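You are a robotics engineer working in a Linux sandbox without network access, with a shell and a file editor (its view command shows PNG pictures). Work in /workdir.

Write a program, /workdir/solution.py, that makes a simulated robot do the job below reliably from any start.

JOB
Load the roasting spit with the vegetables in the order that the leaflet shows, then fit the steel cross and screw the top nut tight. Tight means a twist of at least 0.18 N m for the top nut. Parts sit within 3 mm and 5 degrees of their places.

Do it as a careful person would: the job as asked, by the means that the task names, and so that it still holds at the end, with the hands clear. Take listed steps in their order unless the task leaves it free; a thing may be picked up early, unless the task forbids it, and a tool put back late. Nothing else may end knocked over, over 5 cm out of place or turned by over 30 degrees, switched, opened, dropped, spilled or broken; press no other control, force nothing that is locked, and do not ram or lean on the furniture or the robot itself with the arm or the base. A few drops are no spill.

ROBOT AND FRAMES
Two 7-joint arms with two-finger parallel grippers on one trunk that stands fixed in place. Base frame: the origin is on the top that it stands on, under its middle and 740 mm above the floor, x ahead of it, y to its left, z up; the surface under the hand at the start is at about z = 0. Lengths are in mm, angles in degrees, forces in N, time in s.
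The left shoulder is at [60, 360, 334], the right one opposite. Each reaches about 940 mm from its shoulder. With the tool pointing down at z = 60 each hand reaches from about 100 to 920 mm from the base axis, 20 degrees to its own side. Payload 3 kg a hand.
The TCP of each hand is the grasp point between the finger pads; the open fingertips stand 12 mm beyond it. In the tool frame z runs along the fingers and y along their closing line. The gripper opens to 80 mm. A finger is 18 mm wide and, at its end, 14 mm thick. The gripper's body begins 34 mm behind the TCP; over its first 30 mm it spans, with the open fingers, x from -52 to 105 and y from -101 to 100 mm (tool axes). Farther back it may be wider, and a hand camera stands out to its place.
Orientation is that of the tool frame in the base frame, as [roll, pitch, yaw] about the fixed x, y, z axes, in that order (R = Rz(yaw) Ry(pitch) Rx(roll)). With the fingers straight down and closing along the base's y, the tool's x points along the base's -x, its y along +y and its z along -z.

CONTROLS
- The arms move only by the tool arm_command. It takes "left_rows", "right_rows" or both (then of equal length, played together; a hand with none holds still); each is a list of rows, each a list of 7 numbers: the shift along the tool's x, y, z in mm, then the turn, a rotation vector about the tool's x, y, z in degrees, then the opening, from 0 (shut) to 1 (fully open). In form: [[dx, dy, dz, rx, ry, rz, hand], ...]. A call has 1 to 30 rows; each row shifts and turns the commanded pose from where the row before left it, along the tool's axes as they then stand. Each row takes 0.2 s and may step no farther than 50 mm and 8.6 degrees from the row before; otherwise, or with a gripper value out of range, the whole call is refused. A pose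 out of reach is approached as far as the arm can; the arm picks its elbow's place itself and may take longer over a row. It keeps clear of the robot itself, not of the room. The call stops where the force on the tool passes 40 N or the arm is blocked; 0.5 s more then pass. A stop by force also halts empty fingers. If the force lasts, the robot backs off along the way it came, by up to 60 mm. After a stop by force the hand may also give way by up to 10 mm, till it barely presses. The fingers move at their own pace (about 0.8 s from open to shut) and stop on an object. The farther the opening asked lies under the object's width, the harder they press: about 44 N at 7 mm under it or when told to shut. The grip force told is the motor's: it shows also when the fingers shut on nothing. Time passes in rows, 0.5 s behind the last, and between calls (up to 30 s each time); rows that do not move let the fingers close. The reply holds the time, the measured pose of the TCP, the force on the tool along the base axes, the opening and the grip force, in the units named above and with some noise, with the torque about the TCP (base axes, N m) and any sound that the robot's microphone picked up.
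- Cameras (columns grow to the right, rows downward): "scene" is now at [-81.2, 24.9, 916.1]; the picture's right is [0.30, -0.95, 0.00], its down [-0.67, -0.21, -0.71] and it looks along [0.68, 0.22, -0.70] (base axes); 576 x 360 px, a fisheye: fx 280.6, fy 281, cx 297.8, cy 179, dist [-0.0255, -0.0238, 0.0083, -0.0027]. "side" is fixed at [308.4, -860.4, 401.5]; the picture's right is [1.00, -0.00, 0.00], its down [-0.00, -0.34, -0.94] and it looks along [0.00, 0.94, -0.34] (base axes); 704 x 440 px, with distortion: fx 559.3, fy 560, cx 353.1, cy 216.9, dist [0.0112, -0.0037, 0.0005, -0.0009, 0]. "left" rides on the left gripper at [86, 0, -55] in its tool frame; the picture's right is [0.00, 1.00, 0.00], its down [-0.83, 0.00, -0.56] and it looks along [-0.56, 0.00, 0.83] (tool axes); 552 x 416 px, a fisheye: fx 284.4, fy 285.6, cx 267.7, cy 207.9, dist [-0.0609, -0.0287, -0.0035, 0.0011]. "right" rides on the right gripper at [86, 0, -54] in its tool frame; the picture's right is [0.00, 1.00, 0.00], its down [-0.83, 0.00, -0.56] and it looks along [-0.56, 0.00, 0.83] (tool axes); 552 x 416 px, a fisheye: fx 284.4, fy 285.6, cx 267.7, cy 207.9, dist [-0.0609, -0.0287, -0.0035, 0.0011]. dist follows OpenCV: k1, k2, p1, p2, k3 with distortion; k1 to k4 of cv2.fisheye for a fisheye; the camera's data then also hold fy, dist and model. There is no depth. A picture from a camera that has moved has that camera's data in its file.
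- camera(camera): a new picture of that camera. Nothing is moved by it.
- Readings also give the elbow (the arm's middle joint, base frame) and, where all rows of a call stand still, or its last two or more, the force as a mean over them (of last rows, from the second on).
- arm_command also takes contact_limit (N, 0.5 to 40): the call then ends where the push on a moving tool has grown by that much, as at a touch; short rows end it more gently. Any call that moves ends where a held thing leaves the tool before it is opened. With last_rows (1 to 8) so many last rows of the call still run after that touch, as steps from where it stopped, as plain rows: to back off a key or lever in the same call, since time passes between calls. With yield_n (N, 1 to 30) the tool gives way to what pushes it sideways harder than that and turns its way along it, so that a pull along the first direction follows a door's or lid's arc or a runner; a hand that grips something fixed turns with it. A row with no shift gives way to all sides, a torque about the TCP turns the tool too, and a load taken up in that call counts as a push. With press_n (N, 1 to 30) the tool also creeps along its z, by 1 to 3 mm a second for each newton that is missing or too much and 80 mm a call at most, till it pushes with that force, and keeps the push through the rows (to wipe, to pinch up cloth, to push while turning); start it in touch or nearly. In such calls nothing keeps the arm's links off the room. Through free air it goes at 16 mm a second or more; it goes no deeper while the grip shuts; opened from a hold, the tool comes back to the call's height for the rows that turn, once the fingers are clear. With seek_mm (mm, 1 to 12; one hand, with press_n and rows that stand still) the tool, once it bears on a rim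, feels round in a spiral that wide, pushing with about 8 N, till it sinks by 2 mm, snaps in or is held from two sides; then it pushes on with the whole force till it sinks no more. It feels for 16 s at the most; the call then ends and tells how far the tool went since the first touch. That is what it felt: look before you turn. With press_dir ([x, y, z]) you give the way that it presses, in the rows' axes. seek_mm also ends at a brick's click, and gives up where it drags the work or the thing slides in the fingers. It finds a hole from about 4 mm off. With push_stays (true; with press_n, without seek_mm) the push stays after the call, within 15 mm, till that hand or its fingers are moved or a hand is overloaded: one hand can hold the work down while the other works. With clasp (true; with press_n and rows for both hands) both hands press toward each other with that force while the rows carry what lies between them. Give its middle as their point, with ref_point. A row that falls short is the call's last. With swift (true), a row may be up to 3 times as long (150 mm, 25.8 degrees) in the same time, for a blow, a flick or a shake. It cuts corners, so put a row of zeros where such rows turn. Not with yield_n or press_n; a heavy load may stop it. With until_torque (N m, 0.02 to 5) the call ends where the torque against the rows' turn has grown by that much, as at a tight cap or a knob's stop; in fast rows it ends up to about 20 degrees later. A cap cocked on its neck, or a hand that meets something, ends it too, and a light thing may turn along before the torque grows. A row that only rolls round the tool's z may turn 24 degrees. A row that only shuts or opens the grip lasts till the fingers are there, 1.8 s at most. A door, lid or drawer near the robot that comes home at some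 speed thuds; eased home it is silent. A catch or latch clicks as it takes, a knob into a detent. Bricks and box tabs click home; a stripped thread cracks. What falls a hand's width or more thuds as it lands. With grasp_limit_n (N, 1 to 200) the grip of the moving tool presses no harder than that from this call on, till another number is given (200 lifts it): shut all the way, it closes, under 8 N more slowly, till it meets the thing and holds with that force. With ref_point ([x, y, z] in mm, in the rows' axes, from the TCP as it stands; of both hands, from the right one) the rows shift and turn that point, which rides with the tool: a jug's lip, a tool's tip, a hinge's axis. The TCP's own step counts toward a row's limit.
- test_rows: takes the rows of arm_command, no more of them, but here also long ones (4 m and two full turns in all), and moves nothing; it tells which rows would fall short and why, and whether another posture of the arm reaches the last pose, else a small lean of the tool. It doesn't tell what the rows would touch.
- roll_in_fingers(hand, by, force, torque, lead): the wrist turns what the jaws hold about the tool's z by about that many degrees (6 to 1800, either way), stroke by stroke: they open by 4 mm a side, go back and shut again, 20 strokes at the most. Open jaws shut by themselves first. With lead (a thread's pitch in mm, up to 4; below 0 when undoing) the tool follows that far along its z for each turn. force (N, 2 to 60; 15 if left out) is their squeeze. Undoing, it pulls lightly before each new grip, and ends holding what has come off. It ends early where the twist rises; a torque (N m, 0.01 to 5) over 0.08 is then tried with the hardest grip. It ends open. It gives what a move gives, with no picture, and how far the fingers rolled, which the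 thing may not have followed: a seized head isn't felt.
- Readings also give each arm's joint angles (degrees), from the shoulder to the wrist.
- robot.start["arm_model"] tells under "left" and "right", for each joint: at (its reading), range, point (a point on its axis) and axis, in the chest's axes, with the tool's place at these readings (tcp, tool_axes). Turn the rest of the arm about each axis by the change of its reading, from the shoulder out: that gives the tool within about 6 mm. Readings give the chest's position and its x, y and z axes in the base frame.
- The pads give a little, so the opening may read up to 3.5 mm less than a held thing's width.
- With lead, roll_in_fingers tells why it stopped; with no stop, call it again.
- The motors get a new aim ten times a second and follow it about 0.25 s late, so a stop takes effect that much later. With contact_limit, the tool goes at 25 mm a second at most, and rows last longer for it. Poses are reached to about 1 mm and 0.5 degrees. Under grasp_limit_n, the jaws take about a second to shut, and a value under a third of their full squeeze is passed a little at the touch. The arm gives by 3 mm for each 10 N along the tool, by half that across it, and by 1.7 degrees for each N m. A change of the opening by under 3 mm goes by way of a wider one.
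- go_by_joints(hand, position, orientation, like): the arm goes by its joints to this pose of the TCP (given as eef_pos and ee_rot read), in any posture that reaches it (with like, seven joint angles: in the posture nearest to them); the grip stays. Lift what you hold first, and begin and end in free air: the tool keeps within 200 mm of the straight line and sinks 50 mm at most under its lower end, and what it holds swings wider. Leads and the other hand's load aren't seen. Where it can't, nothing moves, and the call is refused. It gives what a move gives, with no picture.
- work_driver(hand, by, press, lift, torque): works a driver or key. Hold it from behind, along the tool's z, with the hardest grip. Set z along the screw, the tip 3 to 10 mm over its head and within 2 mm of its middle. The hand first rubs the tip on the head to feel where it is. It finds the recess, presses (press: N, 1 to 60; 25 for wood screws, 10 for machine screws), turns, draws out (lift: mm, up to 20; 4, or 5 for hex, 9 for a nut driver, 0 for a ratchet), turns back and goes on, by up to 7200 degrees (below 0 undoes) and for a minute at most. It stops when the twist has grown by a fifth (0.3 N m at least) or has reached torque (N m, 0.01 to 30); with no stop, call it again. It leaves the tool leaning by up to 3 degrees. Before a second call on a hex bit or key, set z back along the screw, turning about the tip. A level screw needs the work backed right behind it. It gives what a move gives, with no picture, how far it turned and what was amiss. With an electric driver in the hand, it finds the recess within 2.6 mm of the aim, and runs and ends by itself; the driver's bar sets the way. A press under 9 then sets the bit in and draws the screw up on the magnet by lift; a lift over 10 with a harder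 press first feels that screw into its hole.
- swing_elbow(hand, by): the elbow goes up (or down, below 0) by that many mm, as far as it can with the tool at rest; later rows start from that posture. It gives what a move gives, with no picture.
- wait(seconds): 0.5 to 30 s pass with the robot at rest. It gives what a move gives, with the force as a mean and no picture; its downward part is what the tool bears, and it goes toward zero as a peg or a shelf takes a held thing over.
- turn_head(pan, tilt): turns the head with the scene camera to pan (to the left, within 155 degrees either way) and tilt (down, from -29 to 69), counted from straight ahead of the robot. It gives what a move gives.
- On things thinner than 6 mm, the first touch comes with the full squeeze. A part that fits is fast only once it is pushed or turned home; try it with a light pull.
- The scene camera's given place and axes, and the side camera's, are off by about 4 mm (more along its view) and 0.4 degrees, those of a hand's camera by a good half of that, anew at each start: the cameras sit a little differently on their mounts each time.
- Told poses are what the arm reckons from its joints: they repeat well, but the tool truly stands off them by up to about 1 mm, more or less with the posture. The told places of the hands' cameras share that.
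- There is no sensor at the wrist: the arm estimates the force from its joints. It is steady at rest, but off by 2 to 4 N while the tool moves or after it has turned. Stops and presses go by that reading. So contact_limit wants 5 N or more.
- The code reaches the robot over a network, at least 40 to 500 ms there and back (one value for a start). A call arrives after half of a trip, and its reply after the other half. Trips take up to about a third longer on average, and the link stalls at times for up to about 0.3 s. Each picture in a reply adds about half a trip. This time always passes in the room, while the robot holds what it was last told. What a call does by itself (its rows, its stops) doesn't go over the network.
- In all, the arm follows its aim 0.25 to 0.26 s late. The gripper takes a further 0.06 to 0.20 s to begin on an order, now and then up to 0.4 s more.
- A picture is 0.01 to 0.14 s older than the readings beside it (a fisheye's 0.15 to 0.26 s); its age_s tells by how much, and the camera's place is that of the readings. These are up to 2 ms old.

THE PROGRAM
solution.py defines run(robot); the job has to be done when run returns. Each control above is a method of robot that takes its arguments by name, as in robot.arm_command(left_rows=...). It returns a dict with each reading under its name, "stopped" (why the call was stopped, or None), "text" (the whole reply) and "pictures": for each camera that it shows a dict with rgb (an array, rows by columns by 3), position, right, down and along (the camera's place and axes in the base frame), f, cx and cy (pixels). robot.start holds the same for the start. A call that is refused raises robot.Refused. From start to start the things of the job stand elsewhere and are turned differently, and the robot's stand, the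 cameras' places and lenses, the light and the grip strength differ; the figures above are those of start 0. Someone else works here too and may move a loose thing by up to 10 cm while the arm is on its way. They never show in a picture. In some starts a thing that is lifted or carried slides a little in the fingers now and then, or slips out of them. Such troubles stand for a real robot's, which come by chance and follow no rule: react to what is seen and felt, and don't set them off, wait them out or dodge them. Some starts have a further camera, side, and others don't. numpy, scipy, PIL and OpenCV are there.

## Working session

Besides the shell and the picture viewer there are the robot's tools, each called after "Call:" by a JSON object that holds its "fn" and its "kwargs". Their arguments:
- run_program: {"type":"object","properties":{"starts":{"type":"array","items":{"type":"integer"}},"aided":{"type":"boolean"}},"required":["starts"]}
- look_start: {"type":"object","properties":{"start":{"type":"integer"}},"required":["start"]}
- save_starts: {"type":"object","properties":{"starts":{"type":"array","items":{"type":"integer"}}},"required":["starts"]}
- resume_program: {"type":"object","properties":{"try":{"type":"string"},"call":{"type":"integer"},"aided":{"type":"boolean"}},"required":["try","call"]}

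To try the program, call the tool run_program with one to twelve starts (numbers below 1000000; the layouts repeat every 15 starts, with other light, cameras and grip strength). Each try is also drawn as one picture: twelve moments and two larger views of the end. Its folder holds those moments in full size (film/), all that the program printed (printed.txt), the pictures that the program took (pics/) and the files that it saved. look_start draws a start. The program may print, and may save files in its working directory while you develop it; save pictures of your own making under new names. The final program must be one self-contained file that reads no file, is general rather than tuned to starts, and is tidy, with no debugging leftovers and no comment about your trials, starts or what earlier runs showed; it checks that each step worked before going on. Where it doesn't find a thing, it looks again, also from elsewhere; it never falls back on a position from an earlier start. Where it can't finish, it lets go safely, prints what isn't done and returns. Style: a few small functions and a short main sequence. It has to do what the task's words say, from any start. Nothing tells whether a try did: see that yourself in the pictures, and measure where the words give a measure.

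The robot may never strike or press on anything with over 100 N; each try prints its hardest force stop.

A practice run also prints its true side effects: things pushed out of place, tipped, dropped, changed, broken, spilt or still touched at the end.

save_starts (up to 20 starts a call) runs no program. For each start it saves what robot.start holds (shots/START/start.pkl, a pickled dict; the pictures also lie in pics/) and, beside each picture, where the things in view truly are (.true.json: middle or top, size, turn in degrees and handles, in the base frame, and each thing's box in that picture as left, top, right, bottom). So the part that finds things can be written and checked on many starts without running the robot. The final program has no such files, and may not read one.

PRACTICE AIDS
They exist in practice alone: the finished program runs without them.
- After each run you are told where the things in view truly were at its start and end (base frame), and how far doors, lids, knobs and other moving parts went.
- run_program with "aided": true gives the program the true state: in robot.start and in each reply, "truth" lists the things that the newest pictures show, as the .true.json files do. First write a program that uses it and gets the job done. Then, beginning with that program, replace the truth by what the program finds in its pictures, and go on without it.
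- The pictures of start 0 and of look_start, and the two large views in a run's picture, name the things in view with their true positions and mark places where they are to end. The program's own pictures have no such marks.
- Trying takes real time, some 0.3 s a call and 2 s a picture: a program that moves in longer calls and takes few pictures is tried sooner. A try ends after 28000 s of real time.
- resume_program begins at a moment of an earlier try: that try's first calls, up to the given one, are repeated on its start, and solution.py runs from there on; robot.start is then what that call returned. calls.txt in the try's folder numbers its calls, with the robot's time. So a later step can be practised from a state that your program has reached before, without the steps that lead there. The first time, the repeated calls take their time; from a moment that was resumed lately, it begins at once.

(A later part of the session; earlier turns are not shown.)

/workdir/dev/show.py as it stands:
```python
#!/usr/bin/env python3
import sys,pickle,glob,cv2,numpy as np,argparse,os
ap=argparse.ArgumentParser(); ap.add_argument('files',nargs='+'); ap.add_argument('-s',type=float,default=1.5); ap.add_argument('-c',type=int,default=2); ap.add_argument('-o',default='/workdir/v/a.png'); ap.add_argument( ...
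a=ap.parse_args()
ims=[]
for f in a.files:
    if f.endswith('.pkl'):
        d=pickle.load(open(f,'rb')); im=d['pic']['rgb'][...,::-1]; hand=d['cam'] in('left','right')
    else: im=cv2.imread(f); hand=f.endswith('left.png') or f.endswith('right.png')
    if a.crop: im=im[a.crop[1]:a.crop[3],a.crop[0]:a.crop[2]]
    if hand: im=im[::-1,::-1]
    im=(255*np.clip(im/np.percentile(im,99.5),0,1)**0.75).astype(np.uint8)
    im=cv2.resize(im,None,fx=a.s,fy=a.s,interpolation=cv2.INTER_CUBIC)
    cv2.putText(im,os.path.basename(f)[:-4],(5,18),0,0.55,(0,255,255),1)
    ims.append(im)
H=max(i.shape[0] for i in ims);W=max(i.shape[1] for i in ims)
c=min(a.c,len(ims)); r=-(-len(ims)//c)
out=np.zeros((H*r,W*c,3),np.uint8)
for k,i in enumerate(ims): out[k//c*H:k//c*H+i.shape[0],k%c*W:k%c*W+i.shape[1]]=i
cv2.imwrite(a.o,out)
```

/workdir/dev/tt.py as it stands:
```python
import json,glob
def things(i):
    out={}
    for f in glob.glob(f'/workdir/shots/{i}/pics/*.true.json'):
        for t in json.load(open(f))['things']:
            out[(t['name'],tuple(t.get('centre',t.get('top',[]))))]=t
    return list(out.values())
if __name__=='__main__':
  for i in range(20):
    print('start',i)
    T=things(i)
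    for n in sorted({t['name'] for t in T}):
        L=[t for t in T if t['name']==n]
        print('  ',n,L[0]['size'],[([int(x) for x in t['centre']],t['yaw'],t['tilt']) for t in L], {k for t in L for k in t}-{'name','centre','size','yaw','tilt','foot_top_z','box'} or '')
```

View /workdir/start0/pics/000_scene.png

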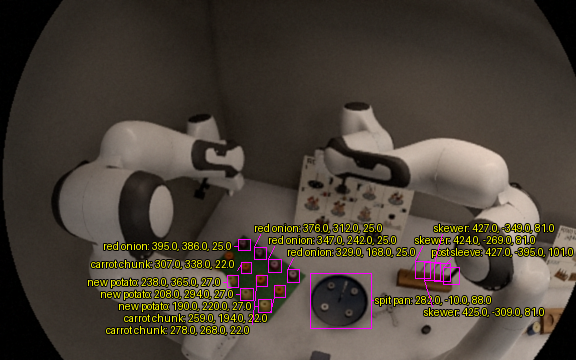

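View /workdir/v/m_scene.png

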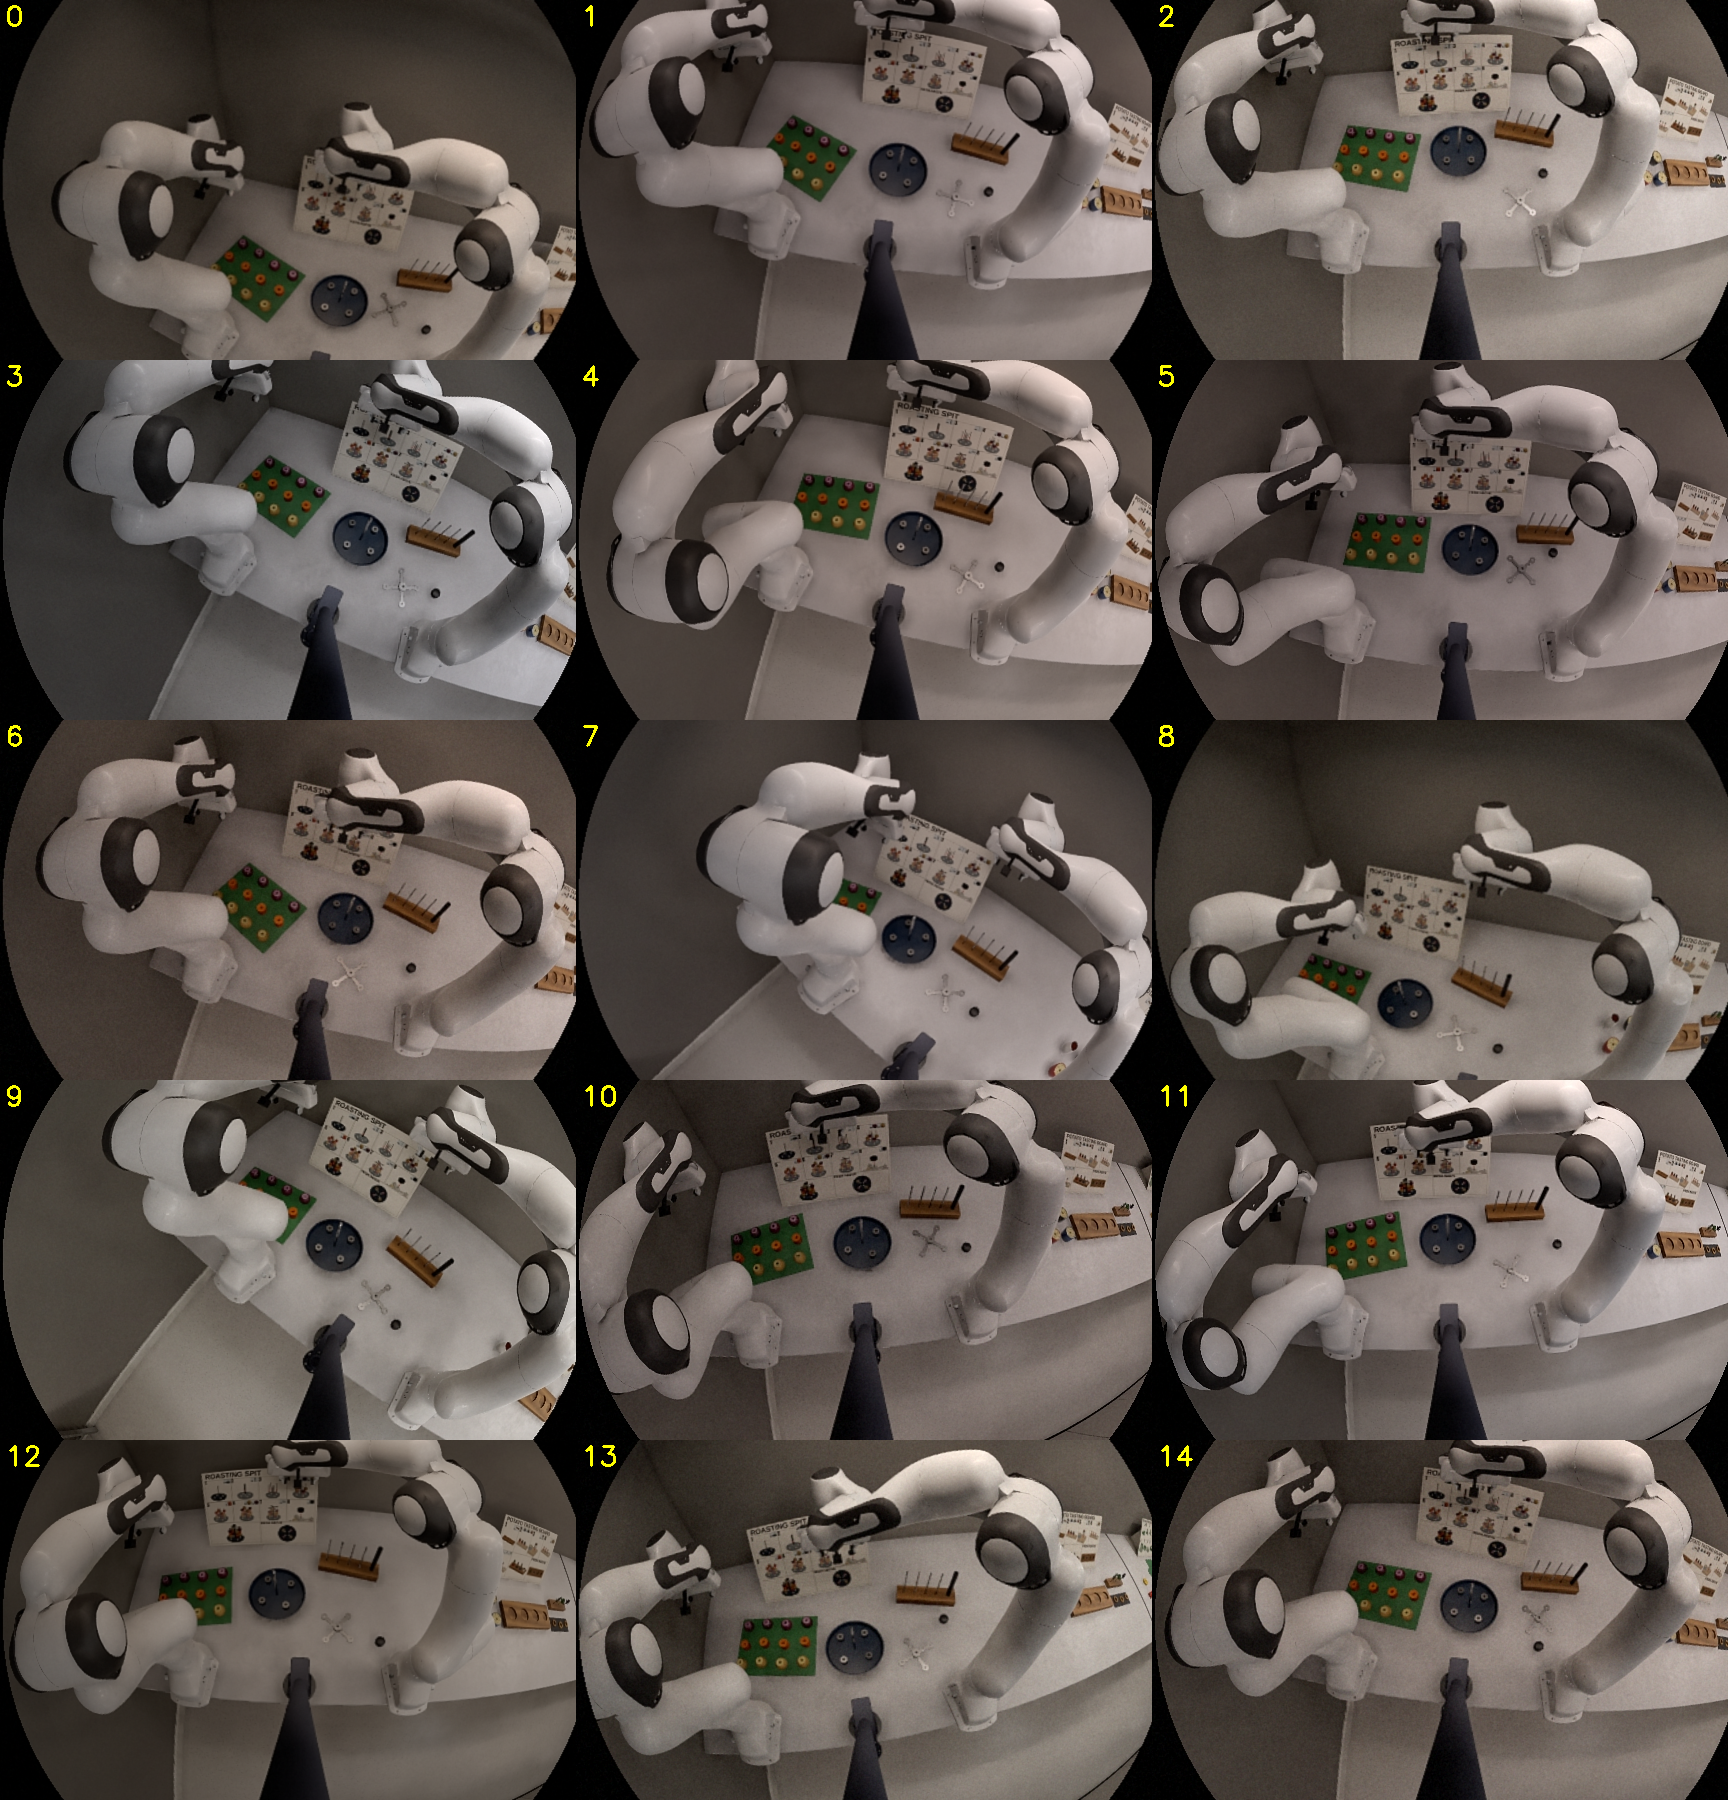

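```bash
cd /workdir && python3 dev/tt.py | head -120; cat dev/ba1.py; cat runs/006_start0/printed.txt | tail -40; cat runs/006_start0/calls.txt | tail -50
```

```text
start 0
   carrot chunk [33.0, 33.0, 28.0] [([259, 194, 22], -108.0, 0), ([278, 268, 22], -28.0, 0), ([307, 338, 22], 52.0, 0)] 
   new potato [39.0, 39.0, 38.0] [([190, 220, 27], -108.0, 0), ([208, 294, 27], -28.0, 0), ([238, 365, 27], 52.0, 0)] 
   post sleeve [18.0, 18.0, 135.0] [([427, -395, 101], -88.0, 0)] 
   red onion [40.0, 40.0, 34.0] [([329, 168, 25], -108.0, 0), ([347, 242, 25], -28.0, 0), ([376, 312, 25], 52.0, 0), ([395, 386, 25], 132.0, 0)] 
   skewer [6.0, 6.0, 150.0] [([423, -229, 81], -88.0, 2), ([424, -269, 81], -88.0, 2), ([425, -309, 81], -88.0, 2), ([427, -349, 81], -88.0, 2)] 
   spit pan [198.0, 198.0, 176.0] [([282, -10, 88], -91.0, 0)] 
start 1
   carrot chunk [33.0, 33.0, 28.0] [([244, 200, 22], -114.0, 0), ([269, 272, 22], -34.0, 0), ([305, 339, 22], 46.0, 0)] 
   new potato [39.0, 39.0, 38.0] [([177, 232, 27], -114.0, 0), ([202, 304, 27], -34.0, 0), ([238, 372, 27], 46.0, 0)] 
   post sleeve [18.0, 18.0, 135.0] [([389, -399, 101], -97.0, 0)] 
   red onion [40.0, 40.0, 34.0] [([311, 168, 25], -114.0, 0), ([335, 240, 25], -34.0, 0), ([371, 307, 25], 46.0, 0), ([396, 379, 25], 126.0, 0)] 
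   skewer [6.0, 6.0, 150.0] [([410, -235, 81], -97.0, 2), ([405, -275, 81], -97.0, 2), ([401, -314, 81], -97.0, 2), ([396, -354, 81], -97.0, 2)] 
   spit pan [198.0, 198.0, 176.0] [([271, -25, 88], -99.0, 0)] 
start 2
   carrot chunk [33.0, 33.0, 28.0] [([313, 163, 22], -99.0, 0), ([319, 239, 22], -19.0, 0), ([337, 313, 22], 61.0, 0)] 
   new potato [39.0, 39.0, 38.0] [([240, 177, 27], -99.0, 0), ([247, 253, 27], -19.0, 0), ([265, 328, 27], 61.0, 0)] 
   post sleeve [18.0, 18.0, 135.0] [([405, -348, 101], -100.0, 0)] 
   red onion [40.0, 40.0, 34.0] [([386, 148, 25], -99.0, 0), ([392, 224, 25], -19.0, 0), ([410, 298, 25], 61.0, 0), ([416, 374, 25], 141.0, 0)] 
   skewer [6.0, 6.0, 150.0] [([435, -185, 81], -100.0, 2), ([428, -225, 81], -100.0, 2), ([421, -264, 81], -100.0, 2), ([414, -304, 81], -100.0, 2)] 
   spit pan [198.0, 198.0, 176.0] [([342, -23, 88], -88.0, 0)] 
start 3
   carrot chunk [33.0, 33.0, 28.0] [([314, 205, 22], -102.0, 0), ([323, 281, 22], -22.0, 0), ([345, 354, 22], 58.0, 0)] 
   new potato [39.0, 39.0, 38.0] [([242, 223, 27], -102.0, 0), ([251, 299, 27], -22.0, 0), ([273, 372, 27], 58.0, 0)] 
   post sleeve [18.0, 18.0, 135.0] [([413, -355, 101], -81.0, 0)] 
   red onion [40.0, 40.0, 34.0] [([386, 188, 25], -102.0, 0), ([395, 263, 25], -22.0, 0), ([416, 336, 25], 58.0, 0), ([426, 412, 25], 138.0, 0)] 
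   skewer [6.0, 6.0, 150.0] [([390, -191, 81], -81.0, 2), ([396, -231, 81], -81.0, 2), ([402, -270, 81], -81.0, 2), ([408, -310, 81], -81.0, 2)] 
   spit pan [198.0, 198.0, 176.0] [([287, -13, 88], -81.0, 0)] 
start 4
   carrot chunk [33.0, 33.0, 28.0] [([333, 170, 22], -85.0, 0), ([321, 246, 22], -5.0, 0), ([321, 322, 22], 75.0, 0)] 
   new potato [39.0, 39.0, 38.0] [([259, 167, 27], -85.0, 0), ([247, 243, 27], -5.0, 0), ([247, 319, 27], 75.0, 0)] 
   post sleeve [18.0, 18.0, 135.0] [([425, -258, 101], -91.0, 0)] 
   red onion [40.0, 40.0, 34.0] [([407, 174, 25], -85.0, 0), ([395, 249, 25], -5.0, 0), ([395, 325, 25], 75.0, 0), ([383, 400, 25], 155.0, 0)] 
   skewer [6.0, 6.0, 150.0] [([428, -93, 81], -91.0, 2), ([428, -133, 81], -91.0, 2), ([427, -173, 81], -91.0, 2), ([427, -213, 81], -91.0, 2)] 
   spit pan [198.0, 198.0, 176.0] [([261, -20, 88], -83.0, 0)] 
start 5
   carrot chunk [33.0, 33.0, 28.0] [([367, 167, 22], -90.0, 0), ([360, 243, 22], -10.0, 0), ([365, 319, 22], 70.0, 0)] 
   new potato [39.0, 39.0, 38.0] [([293, 169, 27], -90.0, 0), ([286, 245, 27], -10.0, 0), ([291, 321, 27], 70.0, 0)] 
   post sleeve [18.0, 18.0, 135.0] [([439, -380, 101], -87.0, 0)] 
   red onion [40.0, 40.0, 34.0] [([441, 164, 25], -90.0, 0), ([434, 240, 25], -10.0, 0), ([439, 316, 25], 70.0, 0), ([433, 392, 25], 150.0, 0)] 
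   skewer [6.0, 6.0, 150.0] [([432, -215, 81], -87.0, 2), ([434, -255, 81], -87.0, 2), ([436, -295, 81], -87.0, 2), ([438, -334, 81], -87.0, 2)] 
   spit pan [198.0, 198.0, 176.0] [([349, -20, 88], -100.0, 0)] 
start 6
   carrot chunk [33.0, 33.0, 28.0] [([247, 182, 22], -115.0, 0), ([274, 253, 22], -35.0, 0), ([312, 319, 22], 45.0, 0)] 
   new potato [39.0, 39.0, 38.0] [([181, 216, 27], -115.0, 0), ([209, 287, 27], -35.0, 0), ([247, 353, 27], 45.0, 0)] 
   post sleeve [18.0, 18.0, 135.0] [([392, -352, 101], -104.0, 0)] 
   red onion [40.0, 40.0, 34.0] [([313, 147, 25], -115.0, 0), ([340, 218, 25], -35.0, 0), ([378, 284, 25], 45.0, 0), ([405, 356, 25], 125.0, 0)] 
   skewer [6.0, 6.0, 150.0] [([433, -192, 81], -104.0, 2), ([423, -231, 81], -104.0, 2), ([414, -270, 81], -104.0, 2), ([404, -309, 81], -104.0, 2)] 
   spit pan [198.0, 198.0, 176.0] [([322, -35, 88], -87.0, 0)] 
start 7
   carrot chunk [33.0, 33.0, 28.0] [([300, 478, 22], -72.0, 0), ([271, 549, 22], 8.0, 0), ([254, 623, 22], 88.0, 0)] 
   new potato [39.0, 39.0, 38.0] [([229, 459, 27], -72.0, 0), ([200, 529, 27], 8.0, 0), ([183, 603, 27], 88.0, 0)] 
   post sleeve [18.0, 18.0, 135.0] [([431, -64, 101], -88.0, 0)] 
   red onion [40.0, 40.0, 34.0] [([371, 498, 25], -72.0, 0), ([343, 568, 25], 8.0, 0), ([326, 642, 25], 88.0, 0), ([297, 713, 25], 168.0, 0)] 
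   skewer [6.0, 6.0, 150.0] [([426, 102, 81], -88.0, 2), ([428, 62, 81], -88.0, 2), ([429, 22, 81], -88.0, 2), ([431, -18, 81], -88.0, 2)] 
   spit pan [198.0, 198.0, 176.0] [([318, 265, 88], -92.0, 0)] 
start 8
   carrot chunk [33.0, 33.0, 28.0] [([259, 476, 22], -89.0, 0), ([252, 552, 22], -9.0, 0), ([256, 628, 22], 71.0, 0)] 
   new potato [39.0, 39.0, 38.0] [([185, 478, 27], -89.0, 0), ([177, 554, 27], -9.0, 0), ([182, 630, 27], 71.0, 0)] 
   post sleeve [18.0, 18.0, 135.0] [([389, -53, 101], -106.0, 0)] 
   red onion [40.0, 40.0, 34.0] [([333, 474, 25], -89.0, 0), ([326, 550, 25], -9.0, 0), ([330, 626, 25], 71.0, 0), ([323, 702, 25], 151.0, 0)] 
   skewer [6.0, 6.0, 150.0] [([437, 106, 81], -106.0, 2), ([426, 67, 81], -106.0, 2), ([415, 29, 81], -106.0, 2), ([404, -9, 81], -106.0, 2)] 
   spit pan [198.0, 198.0, 176.0] [([278, 269, 88], -83.0, 0)] 
start 9
   carrot chunk [33.0, 33.0, 28.0] [([279, 365, 22], -86.0, 0), ([267, 440, 22], -6.0, 0), ([267, 517, 22], 74.0, 0)] 
   new potato [39.0, 39.0, 38.0] [([205, 362, 27], -86.0, 0), ([193, 438, 27], -6.0, 0), ([193, 514, 27], 74.0, 0)] 
   post sleeve [18.0, 18.0, 135.0] [([395, -168, 101], -94.0, 0)] 
   red onion [40.0, 40.0, 34.0] [([353, 368, 25], -86.0, 0), ([341, 443, 25], -6.0, 0), ([341, 519, 25], 74.0, 0), ([329, 595, 25], 154.0, 0)] 
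   skewer [6.0, 6.0, 150.0] [([407, -3, 81], -94.0, 2), ([405, -43, 81], -94.0, 2), ([402, -83, 81], -94.0, 2), ([399, -123, 81], -94.0, 2)] 
   spit pan [198.0, 198.0, 176.0] [([270, 177, 88], -81.0, 0)] 
start 10
   carrot chunk [33.0, 33.0, 28.0] [([339, 203, 22], -80.0, 0), ([320, 277, 22], 0.0, 0), ([313, 353, 22], 80.0, 0)] 
   new potato [39.0, 39.0, 38.0] [([266, 193, 27], -80.0, 0), ([247, 267, 27], 0.0, 0), ([239, 343, 27], 80.0, 0)] 
   post sleeve [18.0, 18.0, 135.0] [([394, -362, 101], -97.0, 0)] 
   red onion [40.0, 40.0, 34.0] [([413, 213, 25], -80.0, 0), ([394, 287, 25], 0.0, 0), ([386, 363, 25], 80.0, 0), ([367, 437, 25], 160.0, 0)] 
   skewer [6.0, 6.0, 150.0] [([415, -198, 81], -97.0, 2), ([410, -237, 81], -97.0, 2), ([405, -277, 81], -97.0, 2), ([401, -317, 81], -97.0, 2)] 
   spit pan [198.0, 198.0, 176.0] [([299, -22, 88], -105.0, 0)] 
start 11
   carrot chunk [33.0, 33.0, 28.0] [([336, 191, 22], -79.0, 0), ([317, 265, 22], 1.0, 0), ([308, 341, 22], 81.0, 0)] 
   new potato [39.0, 39.0, 38.0] [([263, 180, 27], -79.0, 0), ([243, 254, 27], 1.0, 0), ([235, 330, 27], 81.0, 0)] 
   post sleeve [18.0, 18.0, 135.0] [([430, -340, 101], -87.0, 0)] 
   red onion [40.0, 40.0, 34.0] [([410, 202, 25], -79.0, 0), ([390, 275, 25], 1.0, 0), ([382, 351, 25], 81.0, 0), ([362, 425, 25], 161.0, 0)] 
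   skewer [6.0, 6.0, 150.0] [([422, -175, 81], -87.0, 2), ([425, -215, 81], -87.0, 2), ([427, -255, 81], -87.0, 2), ([429, -295, 81], -87.0, 2)] 
   spit pan [198.0, 198.0, 176.0] [([320, -4, 88], -88.0, 0)] 
start 12
   carrot chunk [33.0, 33.0, 28.0] [([315, 289, 22], -83.0, 0), ([300, 364, 22], -3.0, 0), ([297, 440, 22], 77.0, 0)] 
   new potato [39.0, 39.0, 38.0] [([241, 283, 27], -83.0, 0), ([226, 358, 27], -3.0, 0), ([223, 434, 27], 77.0, 0)] 
   post sleeve [18.0, 18.0, 135.0] [([420, -246, 101], -100.0, 0)] 
   red onion [40.0, 40.0, 34.0] [([389, 295, 25], -83.0, 0), ([374, 369, 25], -3.0, 0), ([370, 446, 25], 77.0, 0), ([355, 520, 25], 157.0, 0)] 
   skewer [6.0, 6.0, 150.0] [([450, -83, 81], -100.0, 2), ([443, -123, 81], -100.0, 2), ([436, -162, 81], -100.0, 2), ([430, -201, 81], -100.0, 2)] 
   spit pan [198.0, 198.0, 176.0] [([313, 89, 88], -99.0, 0)] 
start 13
   carrot chunk [33.0, 33.0, 28.0] [([311, 158, 22], -97.0, 0), ([315, 234, 22], -17.0, 0), ([330, 309, 22], 63.0, 0)] 
   new potato [39.0, 39.0, 38.0] [([238, 170, 27], -97.0, 0), ([242, 246, 27], -17.0, 0), ([257, 321, 27], 63.0, 0)] 
   post sleeve [18.0, 18.0, 135.0] [([404, -377, 101], -104.0, 0)] 
   red onion [40.0, 40.0, 34.0] [([384, 146, 25], -97.0, 0), ([388, 222, 25], -17.0, 0), ([403, 296, 25], 63.0, 0), ([407, 373, 25], 143.0, 0)] 
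   skewer [6.0, 6.0, 150.0] [([444, -216, 81], -104.0, 2), ([435, -255, 81], -104.0, 2), ([426, -294, 81], -104.0, 2), ([416, -333, 81], -104.0, 2)] 
   spit pan [198.0, 198.0, 176.0] [([264, -7, 88], -89.0, 0)] 
start 14
   carrot chunk [33.0, 33.0, 28.0] [([292, 176, 22], -96.0, 0), ([294, 252, 22], -16.0, 0), ([309, 327, 22], 64.0, 0)] 
   new potato [39.0, 39.0, 38.0] [([219, 187, 27], -96.0, 0), ([221, 263, 27], -16.0, 0), ([235, 338, 27], 64.0, 0)] 
   post sleeve [18.0, 18.0, 135.0] [([406, -389, 101], -87.0, 0)] 
   red onion [40.0, 40.0, 34.0] [([365, 165, 25], -96.0, 0), ([367, 241, 25], -16.0, 0), ([382, 316, 25], 64.0, 0), ([384, 392, 25], 144.0, 0)] 
   skewer [6.0, 6.0, 150.0] [([399, -223, 81], -87.0, 2), ([401, -263, 81], -87.0, 2), ([403, -303, 81], -87.0, 2), ([405, -343, 81], -87.0, 2)] 
   spit pan [198.0, 198.0, 176.0] [([275, -15, 88], -100.0, 0)] 
start 15
   carrot chunk [33.0, 33.0, 28.0] [([259, 194, 22], -108.0, 0), ([278, 268, 22], -28.0, 0), ([307, 338, 22], 52.0, 0)] 
   new potato [39.0, 39.0, 38.0] [([190, 220, 27], -108.0, 0), ([208, 294, 27], -28.0, 0), ([238, 365, 27], 52.0, 0)] 
   post sleeve [18.0, 18.0, 135.0] [([427, -395, 101], -88.0, 0)] 
   red onion [40.0, 40.0, 34.0] [([329, 168, 25], -108.0, 0), ([347, 242, 25], -28.0, 0), ([376, 312, 25], 52.0, 0), ([395, 386, 25], 132.0, 0)] 
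   skewer [6.0, 6.0, 150.0] [([423, -229, 81], -88.0, 2), ([424, -269, 81], -88.0, 2), ([425, -309, 81], -88.0, 2), ([427, -349, 81], -88.0, 2)] 
   spit pan [198.0, 198.0, 176.0] [([282, -10, 88], -91.0, 0)] 
start 16
   carrot chunk [33.0, 33.0, 28.0] [([244, 200, 22], -114.0, 0), ([269, 272, 22], -34.0, 0), ([305, 339, 22], 46.0, 0)] 
   new potato [39.0, 39.0, 38.0] [([177, 232, 27], -114.0, 0), ([202, 304, 27], -34.0, 0), ([238, 372, 27], 46.0, 0)] 
   post sleeve [18.0, 18.0, 135.0] [([389, -399, 101], -97.0, 0)] 
   red onion [40.0, 40.0, 34.0] [([311, 168, 25], -114.0, 0), ([335, 240, 25], -34.0, 0), ([371, 307, 25], 46.0, 0), ([396, 379, 25], 126.0, 0)] 
   skewer [6.0, 6.0, 150.0] [([410, -235, 81], -97.0, 2), ([405, -275, 81], -97.0, 2), ([401, -314, 81], -97.0, 2), ([396, -354, 81], -97.0, 2)] 
   spit pan [198.0, 198.0, 176.0] [([271, -25, 88], -99.0, 0)] 
start 17
import sys; sys.path.insert(0,'/workdir/dev')
from cam import *
from scipy.optimize import least_squares
from scipy.ndimage import map_coordinates
fs=sorted(glob.glob('/workdir/runs/003_start0/s_0*.pkl'))
P=[Pic(f) for f in fs[:21]]
def edges(p,X,N,span,sign=0,col=False):
    a=p.proj(X); n=p.proj(X+0.1*N)-a; n/=np.linalg.norm(n,axis=1,keepdims=True)
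    t=np.arange(-span-1,span+1.01,0.25); q=a[:,None]+t[None,:,None]*n[:,None]
    g=(p.rgb.astype(float).mean(2)/255)**GAM
    v=map_coordinates(g,[q[...,1],q[...,0]],order=3)
    d=v[:,4:]-v[:,:-4]; t=t[2:-2]; d=np.abs(d) if sign==0 else sign*d
    k=d[:,1:-1].argmax(1)+1; i=np.arange(len(k)); l,m,r=d[i,k-1],d[i,k],d[i,k+1]
    o=t[k]+0.25*np.clip(0.5*(l-r)/(l-2*m+r-1e-12),-1,1)
    return a+o[:,None]*n,m
GAM=float(sys.argv[1]) if len(sys.argv)>1 else 1.0
ang=np.arange(24)*np.pi/12; U=np.c_[np.cos(ang),np.sin(ang),0*ang]
ang2=np.arange(72)*np.pi/36; U2=np.c_[np.cos(ang2),np.sin(ang2),0*ang2]
def socks(x): 
    a=np.radians(x[2]+45+90*np.arange(4)); return np.c_[x[0]+x[3]*np.cos(a),x[1]+x[3]*np.sin(a),np.full(4,x[4])]
if __name__=='__main__':
  x=np.r_[282,-10,-1,56,36,10.5,99,22,np.zeros(11)]
  for it,span in enumerate([5,3,2,1.5]):
    obs=[]
    for i,p in enumerate(P[:11]):
        p.set(x[8:])
        for k,s in enumerate(socks(x)):
            e,m=edges(p,s+x[5]*U,U,span,-1); obs.append((i,k,e[m>0.02]))
        e,m=edges(p,np.r_[x[:2],x[7]]+x[6]*U2,U2,span,1)
        if i not in(8,10): obs.append((i,4,e[m>0.02]))
    def res(x,split=False):
        out=[]
        for p in P: p.set(x[8:])
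        S=socks(x)
        for i,k,e in obs:
            c,r=(S[k],x[5]) if k<4 else (np.r_[x[:2],x[7]],x[6])
            d=P[i].onz(e,c[2])-c; n=np.linalg.norm(d,axis=1)
            out.append(n-r)
            if split and len(n)>5:
                A=np.c_[d[:,:2]/n[:,None],np.ones(len(n))]; print(i,k,len(n),least_squares(lambda y:A@y-(n-r),np.zeros(3),loss='cauchy',f_scale=.2).x)
        return np.concatenate(out+[x[14:]*(100 if it<3 else .01)])
    r=least_squares(res,x,loss='cauchy',f_scale=0.4); x=r.x; print(x,np.median(abs(r.fun)))
    if it==2: res(x,True); np.save('/workdir/dev/c0.npy',x[8:14])
  print([(p.A.T@Rot.from_euler('xyz',p.d['right_ee_rot'],degrees=True).as_matrix())[2] for p in P[:3]])
  for p in P[:8]:
    R=Rot.from_euler('xyz',p.d['right_ee_rot'],degrees=True).as_matrix(); p.set(np.zeros(6)); print(R.T@(p.pos-p.d['right_eef_pos']),Rot.from_matrix(R.T@p.A).as_euler('xyz',degrees=True))
left move [283.4   -9.75 199.  ] err [ 0.   -0.25 -1.  ] ang [0.   0.   0.03] F [-0.8, 1.3, -1.3] w 27.5  t 165.2 
left move [283.4   -9.75 196.  ] err [ 0.1  -0.55 -0.5 ] ang [-0.1   0.    0.13] F [0.3, 0.3, -2.1] w 27.5  t 167.8 
left move [283.4   -9.75 193.  ] err [ 0.2  -0.55 -0.2 ] ang [0.   0.   0.13] F [0.1, -0.5, -2.3] w 27.5  t 168.9 
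   >> stopped in row 2 (left hand): the force on the tool changed by as much as was asked; the commanded pose now lies on the row's line, as far along as the tool got
left move [283.4   -9.75 190.  ] err [-0.2  -0.55  2.7 ] ang [0.   0.   0.13] F [0.1, -0.3, -3.0] w 27.5 stopped in row 2 (left hand): the force on the tool changed  t 170.2 
grip 47.5 0.0 [-0.1, -0.1, -1.4] [284.5 -10.1 192.5]
left move [283.4   -9.75 230.  ] err [-0.5  -0.25 -0.3 ] ang [-0.1   0.    0.13] F [-0.3, 0.0, -2.0] w 47.5  t 172.6 
   T spit pan [282.0, -10.0, 88.0] 0 [0.0, 176.0]
   T post sleeve [282.0, -10.0, 79.0] 0 [12.0, 147.0]
   T skewer [324.0, 30.0, 87.0] 0 [12.0, 162.0]
   T new potato [190.0, 220.0, 27.0] 0 [8.0, 46.0]
   T carrot chunk [259.0, 194.0, 22.0] 0 [8.0, 36.0]
   T red onion [329.0, 168.0, 25.0] 0 [8.0, 42.0]
   T skewer [242.0, 31.0, 87.0] 0 [12.0, 162.0]
   T red onion [347.0, 242.0, 25.0] 0 [8.0, 42.0]
   T carrot chunk [278.0, 268.0, 22.0] 0 [8.0, 36.0]
   T new potato [208.0, 294.0, 27.0] 0 [8.0, 46.0]
   T skewer [322.0, -52.0, 87.0] 0 [12.0, 162.0]
   T new potato [238.0, 365.0, 27.0] 0 [8.0, 46.0]
   T carrot chunk [307.0, 338.0, 22.0] 0 [8.0, 36.0]
   T red onion [376.0, 312.0, 25.0] 0 [8.0, 42.0]
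   T skewer [240.0, -51.0, 87.0] 0 [12.0, 162.0]
   T red onion [395.0, 386.0, 25.0] 0 [8.0, 42.0]
RESYNC
   >> left hand out of reach, approached as far as the arm can: row 7 (row 7: the arm would meet the other arm; short by 14.0 mm and 0.0 degrees)
left move [ 234.8 -335.4  230. ] err [ 9.  53.8 -0.8] ang [ 0. -0. -0.] F [-0.5, 0.9, -1.1] w 55.6  t 174.8 
RESYNC
   >> left hand out of reach, approached as far as the arm can: row 3 (row 3: the arm would meet the robot's body; short by 18.0 mm and 0.0 degrees)
left move [ 234.8 -335.4   60. ] err [ 3.1 19.8 59.7] ang [0. 0. 0.] F [-1.0, 0.3, -0.6] w 55.6  t 176.4 
RESYNC
   >> left hand out of reach, approached as far as the arm can: row 1 (row 1: the arm would meet the robot's body; short by 36.0 mm and 0.0 degrees)
left move [ 234.8 -335.4   14. ] err [  3.1  19.9 105.6] ang [-0.1 -0.1  0.1] F [-0.7, 0.1, -0.4] w 55.6  t 178.6 
grip 0.0 30.3 [-0.6, 0.2, -0.5] [ 237.9 -315.5  119.6]
RESYNC
   >> left hand out of reach, approached as far as the arm can: row 2 (row 2: the arm would meet the other arm; short by 12.0 mm and 0.0 degrees)
left move [ 234.8 -335.4  215. ] err [  1.    8.  -43.1] ang [-0.1 -0.  -0. ] F [0.3, 0.3, -1.7] w 0.0  t 181.4 
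left move [283.4   -9.75 215.  ] err [0.6  0.75 1.3 ] ang [-0.   0.1 -0.2] F [-0.8, -1.5, -1.9] w 0.0  t 184.2 
left move [283.4   -9.75 195.  ] err [1.   0.25 0.7 ] ang [ 0.2 -0.  -0.2] F [-0.3, -1.1, 0.5] w 0.0  t 185.0 
   >> stopped in row 10 (left hand): the force on the tool changed by as much as was asked; the commanded pose now lies on the row's line, as far along as the tool got
left move [283.4   -9.75 180.  ] err [0.7  0.45 8.7 ] ang [ 0.1  0.1 -0.2] F [0.9, -0.5, 1.0] w 0.0 stopped in row 10 (left hand): the force on the tool changed t 189.0 
118 131.5 s wait
119 131.6 s camera
120 133.1 s arm_command
121 134.2 s wait
122 134.4 s camera
123 137.5 s arm_command
124 138.7 s wait
125 138.8 s camera
126 142.0 s arm_command
127 143.1 s wait
128 144.4 s arm_command
129 147.7 s arm_command
130 150.1 s arm_command
131 152.5 s arm_command
132 154.9 s arm_command
133 157.2 s arm_command
134 158.6 s arm_command
135 158.8 s camera
136 159.7 s arm_command
137 160.8 s arm_command
138 162.4 s arm_command
139 162.6 s camera
140 164.3 s arm_command
141 165.2 s arm_command
142 166.3 s wait
143 166.5 s camera
144 166.7 s camera
145 167.8 s arm_command
146 168.9 s arm_command
147 170.2 s arm_command
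148 170.3 s camera
149 170.6 s camera
150 171.7 s arm_command
151 172.6 s arm_command
152 172.7 s camera
153 174.8 s arm_command
154 176.4 s arm_command
155 177.5 s wait
156 177.7 s camera
157 178.6 s arm_command
158 180.1 s arm_command
159 181.4 s arm_command
160 181.6 s camera
161 184.2 s arm_command
162 185.0 s arm_command
163 186.2 s wait
164 186.3 s camera
165 189.0 s arm_command
166 189.2 s camera
167 189.4 s camera
```

```bash
cd /workdir && ls v runs/002_start0 runs/003_start0 runs/004_start0 runs/005_start0 runs/006_start0 | tr '\n' ' '; python3 dev/show.py runs/003_start0/s_00[0-8]*.pkl -s 1 -c 3 -o v/a.png; python3 dev/show.py runs/005_start0/s_0*.pkl runs/006_start0/s_00[0-6]*.pkl -s 0.8 -c 4 -o v/b.png
```

```text
runs/002_start0: calls.txt film film.png pics printed.txt s_000_leaf.pkl s_001_leaf.pkl s_002_leaf.pkl s_003_pan.pkl s_004_pan.pkl s_005_rack.pkl s_006_rack.pkl s_007_cross.pkl s_008_veg.pkl s_009_veg.pkl s_010_hand.pkl s_011_hand.pkl s_012_hand.pkl s_013_all.pkl solution.py  runs/003_start0: calls.txt film film.png pics printed.txt s_000_pan.pkl s_001_pan.pkl s_002_pan.pkl s_003_pan.pkl s_004_pan.pkl s_005_pan.pkl s_006_pan.pkl s_007_pan.pkl s_008_pan.pkl s_009_pan.pkl s_010_post.pkl s_011_panside.pkl s_012_cross.pkl s_013_cross.pkl s_014_cross.pkl s_015_cross.pkl s_016_cross.pkl s_017_nut.pkl s_018_nut.pkl s_019_nut.pkl s_020_nut.pkl s_021_hand.pkl s_022_hand.pkl s_023_hand.pkl s_024_hand.pkl s_025_fing.pkl solution.py  runs/004_start0: calls.txt film film.png pics printed.txt s_000_sl.pkl s_001_sl.pkl s_002_sl.pkl s_003_sl.pkl s_004_sl.pkl s_005_sl.pkl s_006_sl.pkl s_007_sk.pkl s_008_sk.pkl s_009_sk.pkl s_010_sk.pkl s_011_sk.pkl s_012_sk.pkl s_013_sk.pkl s_014_sk.pkl s_015_sk.pkl s_016_sk.pkl s_017_sk.pkl s_018_sk.pkl s_019_sk.pkl s_020_sk.pkl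 s_021_sk.pkl s_022_sk.pkl s_023_sk.pkl s_024_sk.pkl s_025_sk.pkl s_026_sk.pkl s_027_tips.pkl s_028_tips.pkl s_029_tips.pkl solution.py  runs/005_start0: calls.txt film film.png pics printed.txt s_000_veg.pkl s_001_veg.pkl s_002_veg.pkl s_003_veg.pkl s_004_veg.pkl s_005_veg.pkl s_006_veg.pkl s_007_veg.pkl s_008_veg.pkl s_009_veg.pkl s_010_veg.pkl s_011_veg.pkl s_012_veg.pkl s_013_veg.pkl s_014_veg.pkl s_015_veg.pkl s_016_veg.pkl s_017_veg.pkl s_018_veg.pkl s_019_veg.pkl s_020_veg.pkl solution.py  runs/006_start0: calls.txt film film.png pics printed.txt s_000_cross.pkl s_001_cross.pkl s_002_cross.pkl s_003_cross.pkl s_004_cross.pkl s_005_cross.pkl s_006_cross.pkl s_007_nut.pkl s_008_nut.pkl s_009_nut.pkl s_010_nut.pkl s_011_nut.pkl solution.py  v: a.png b.png c.png d.png m_right.png m_scene.png m_side.png 
```

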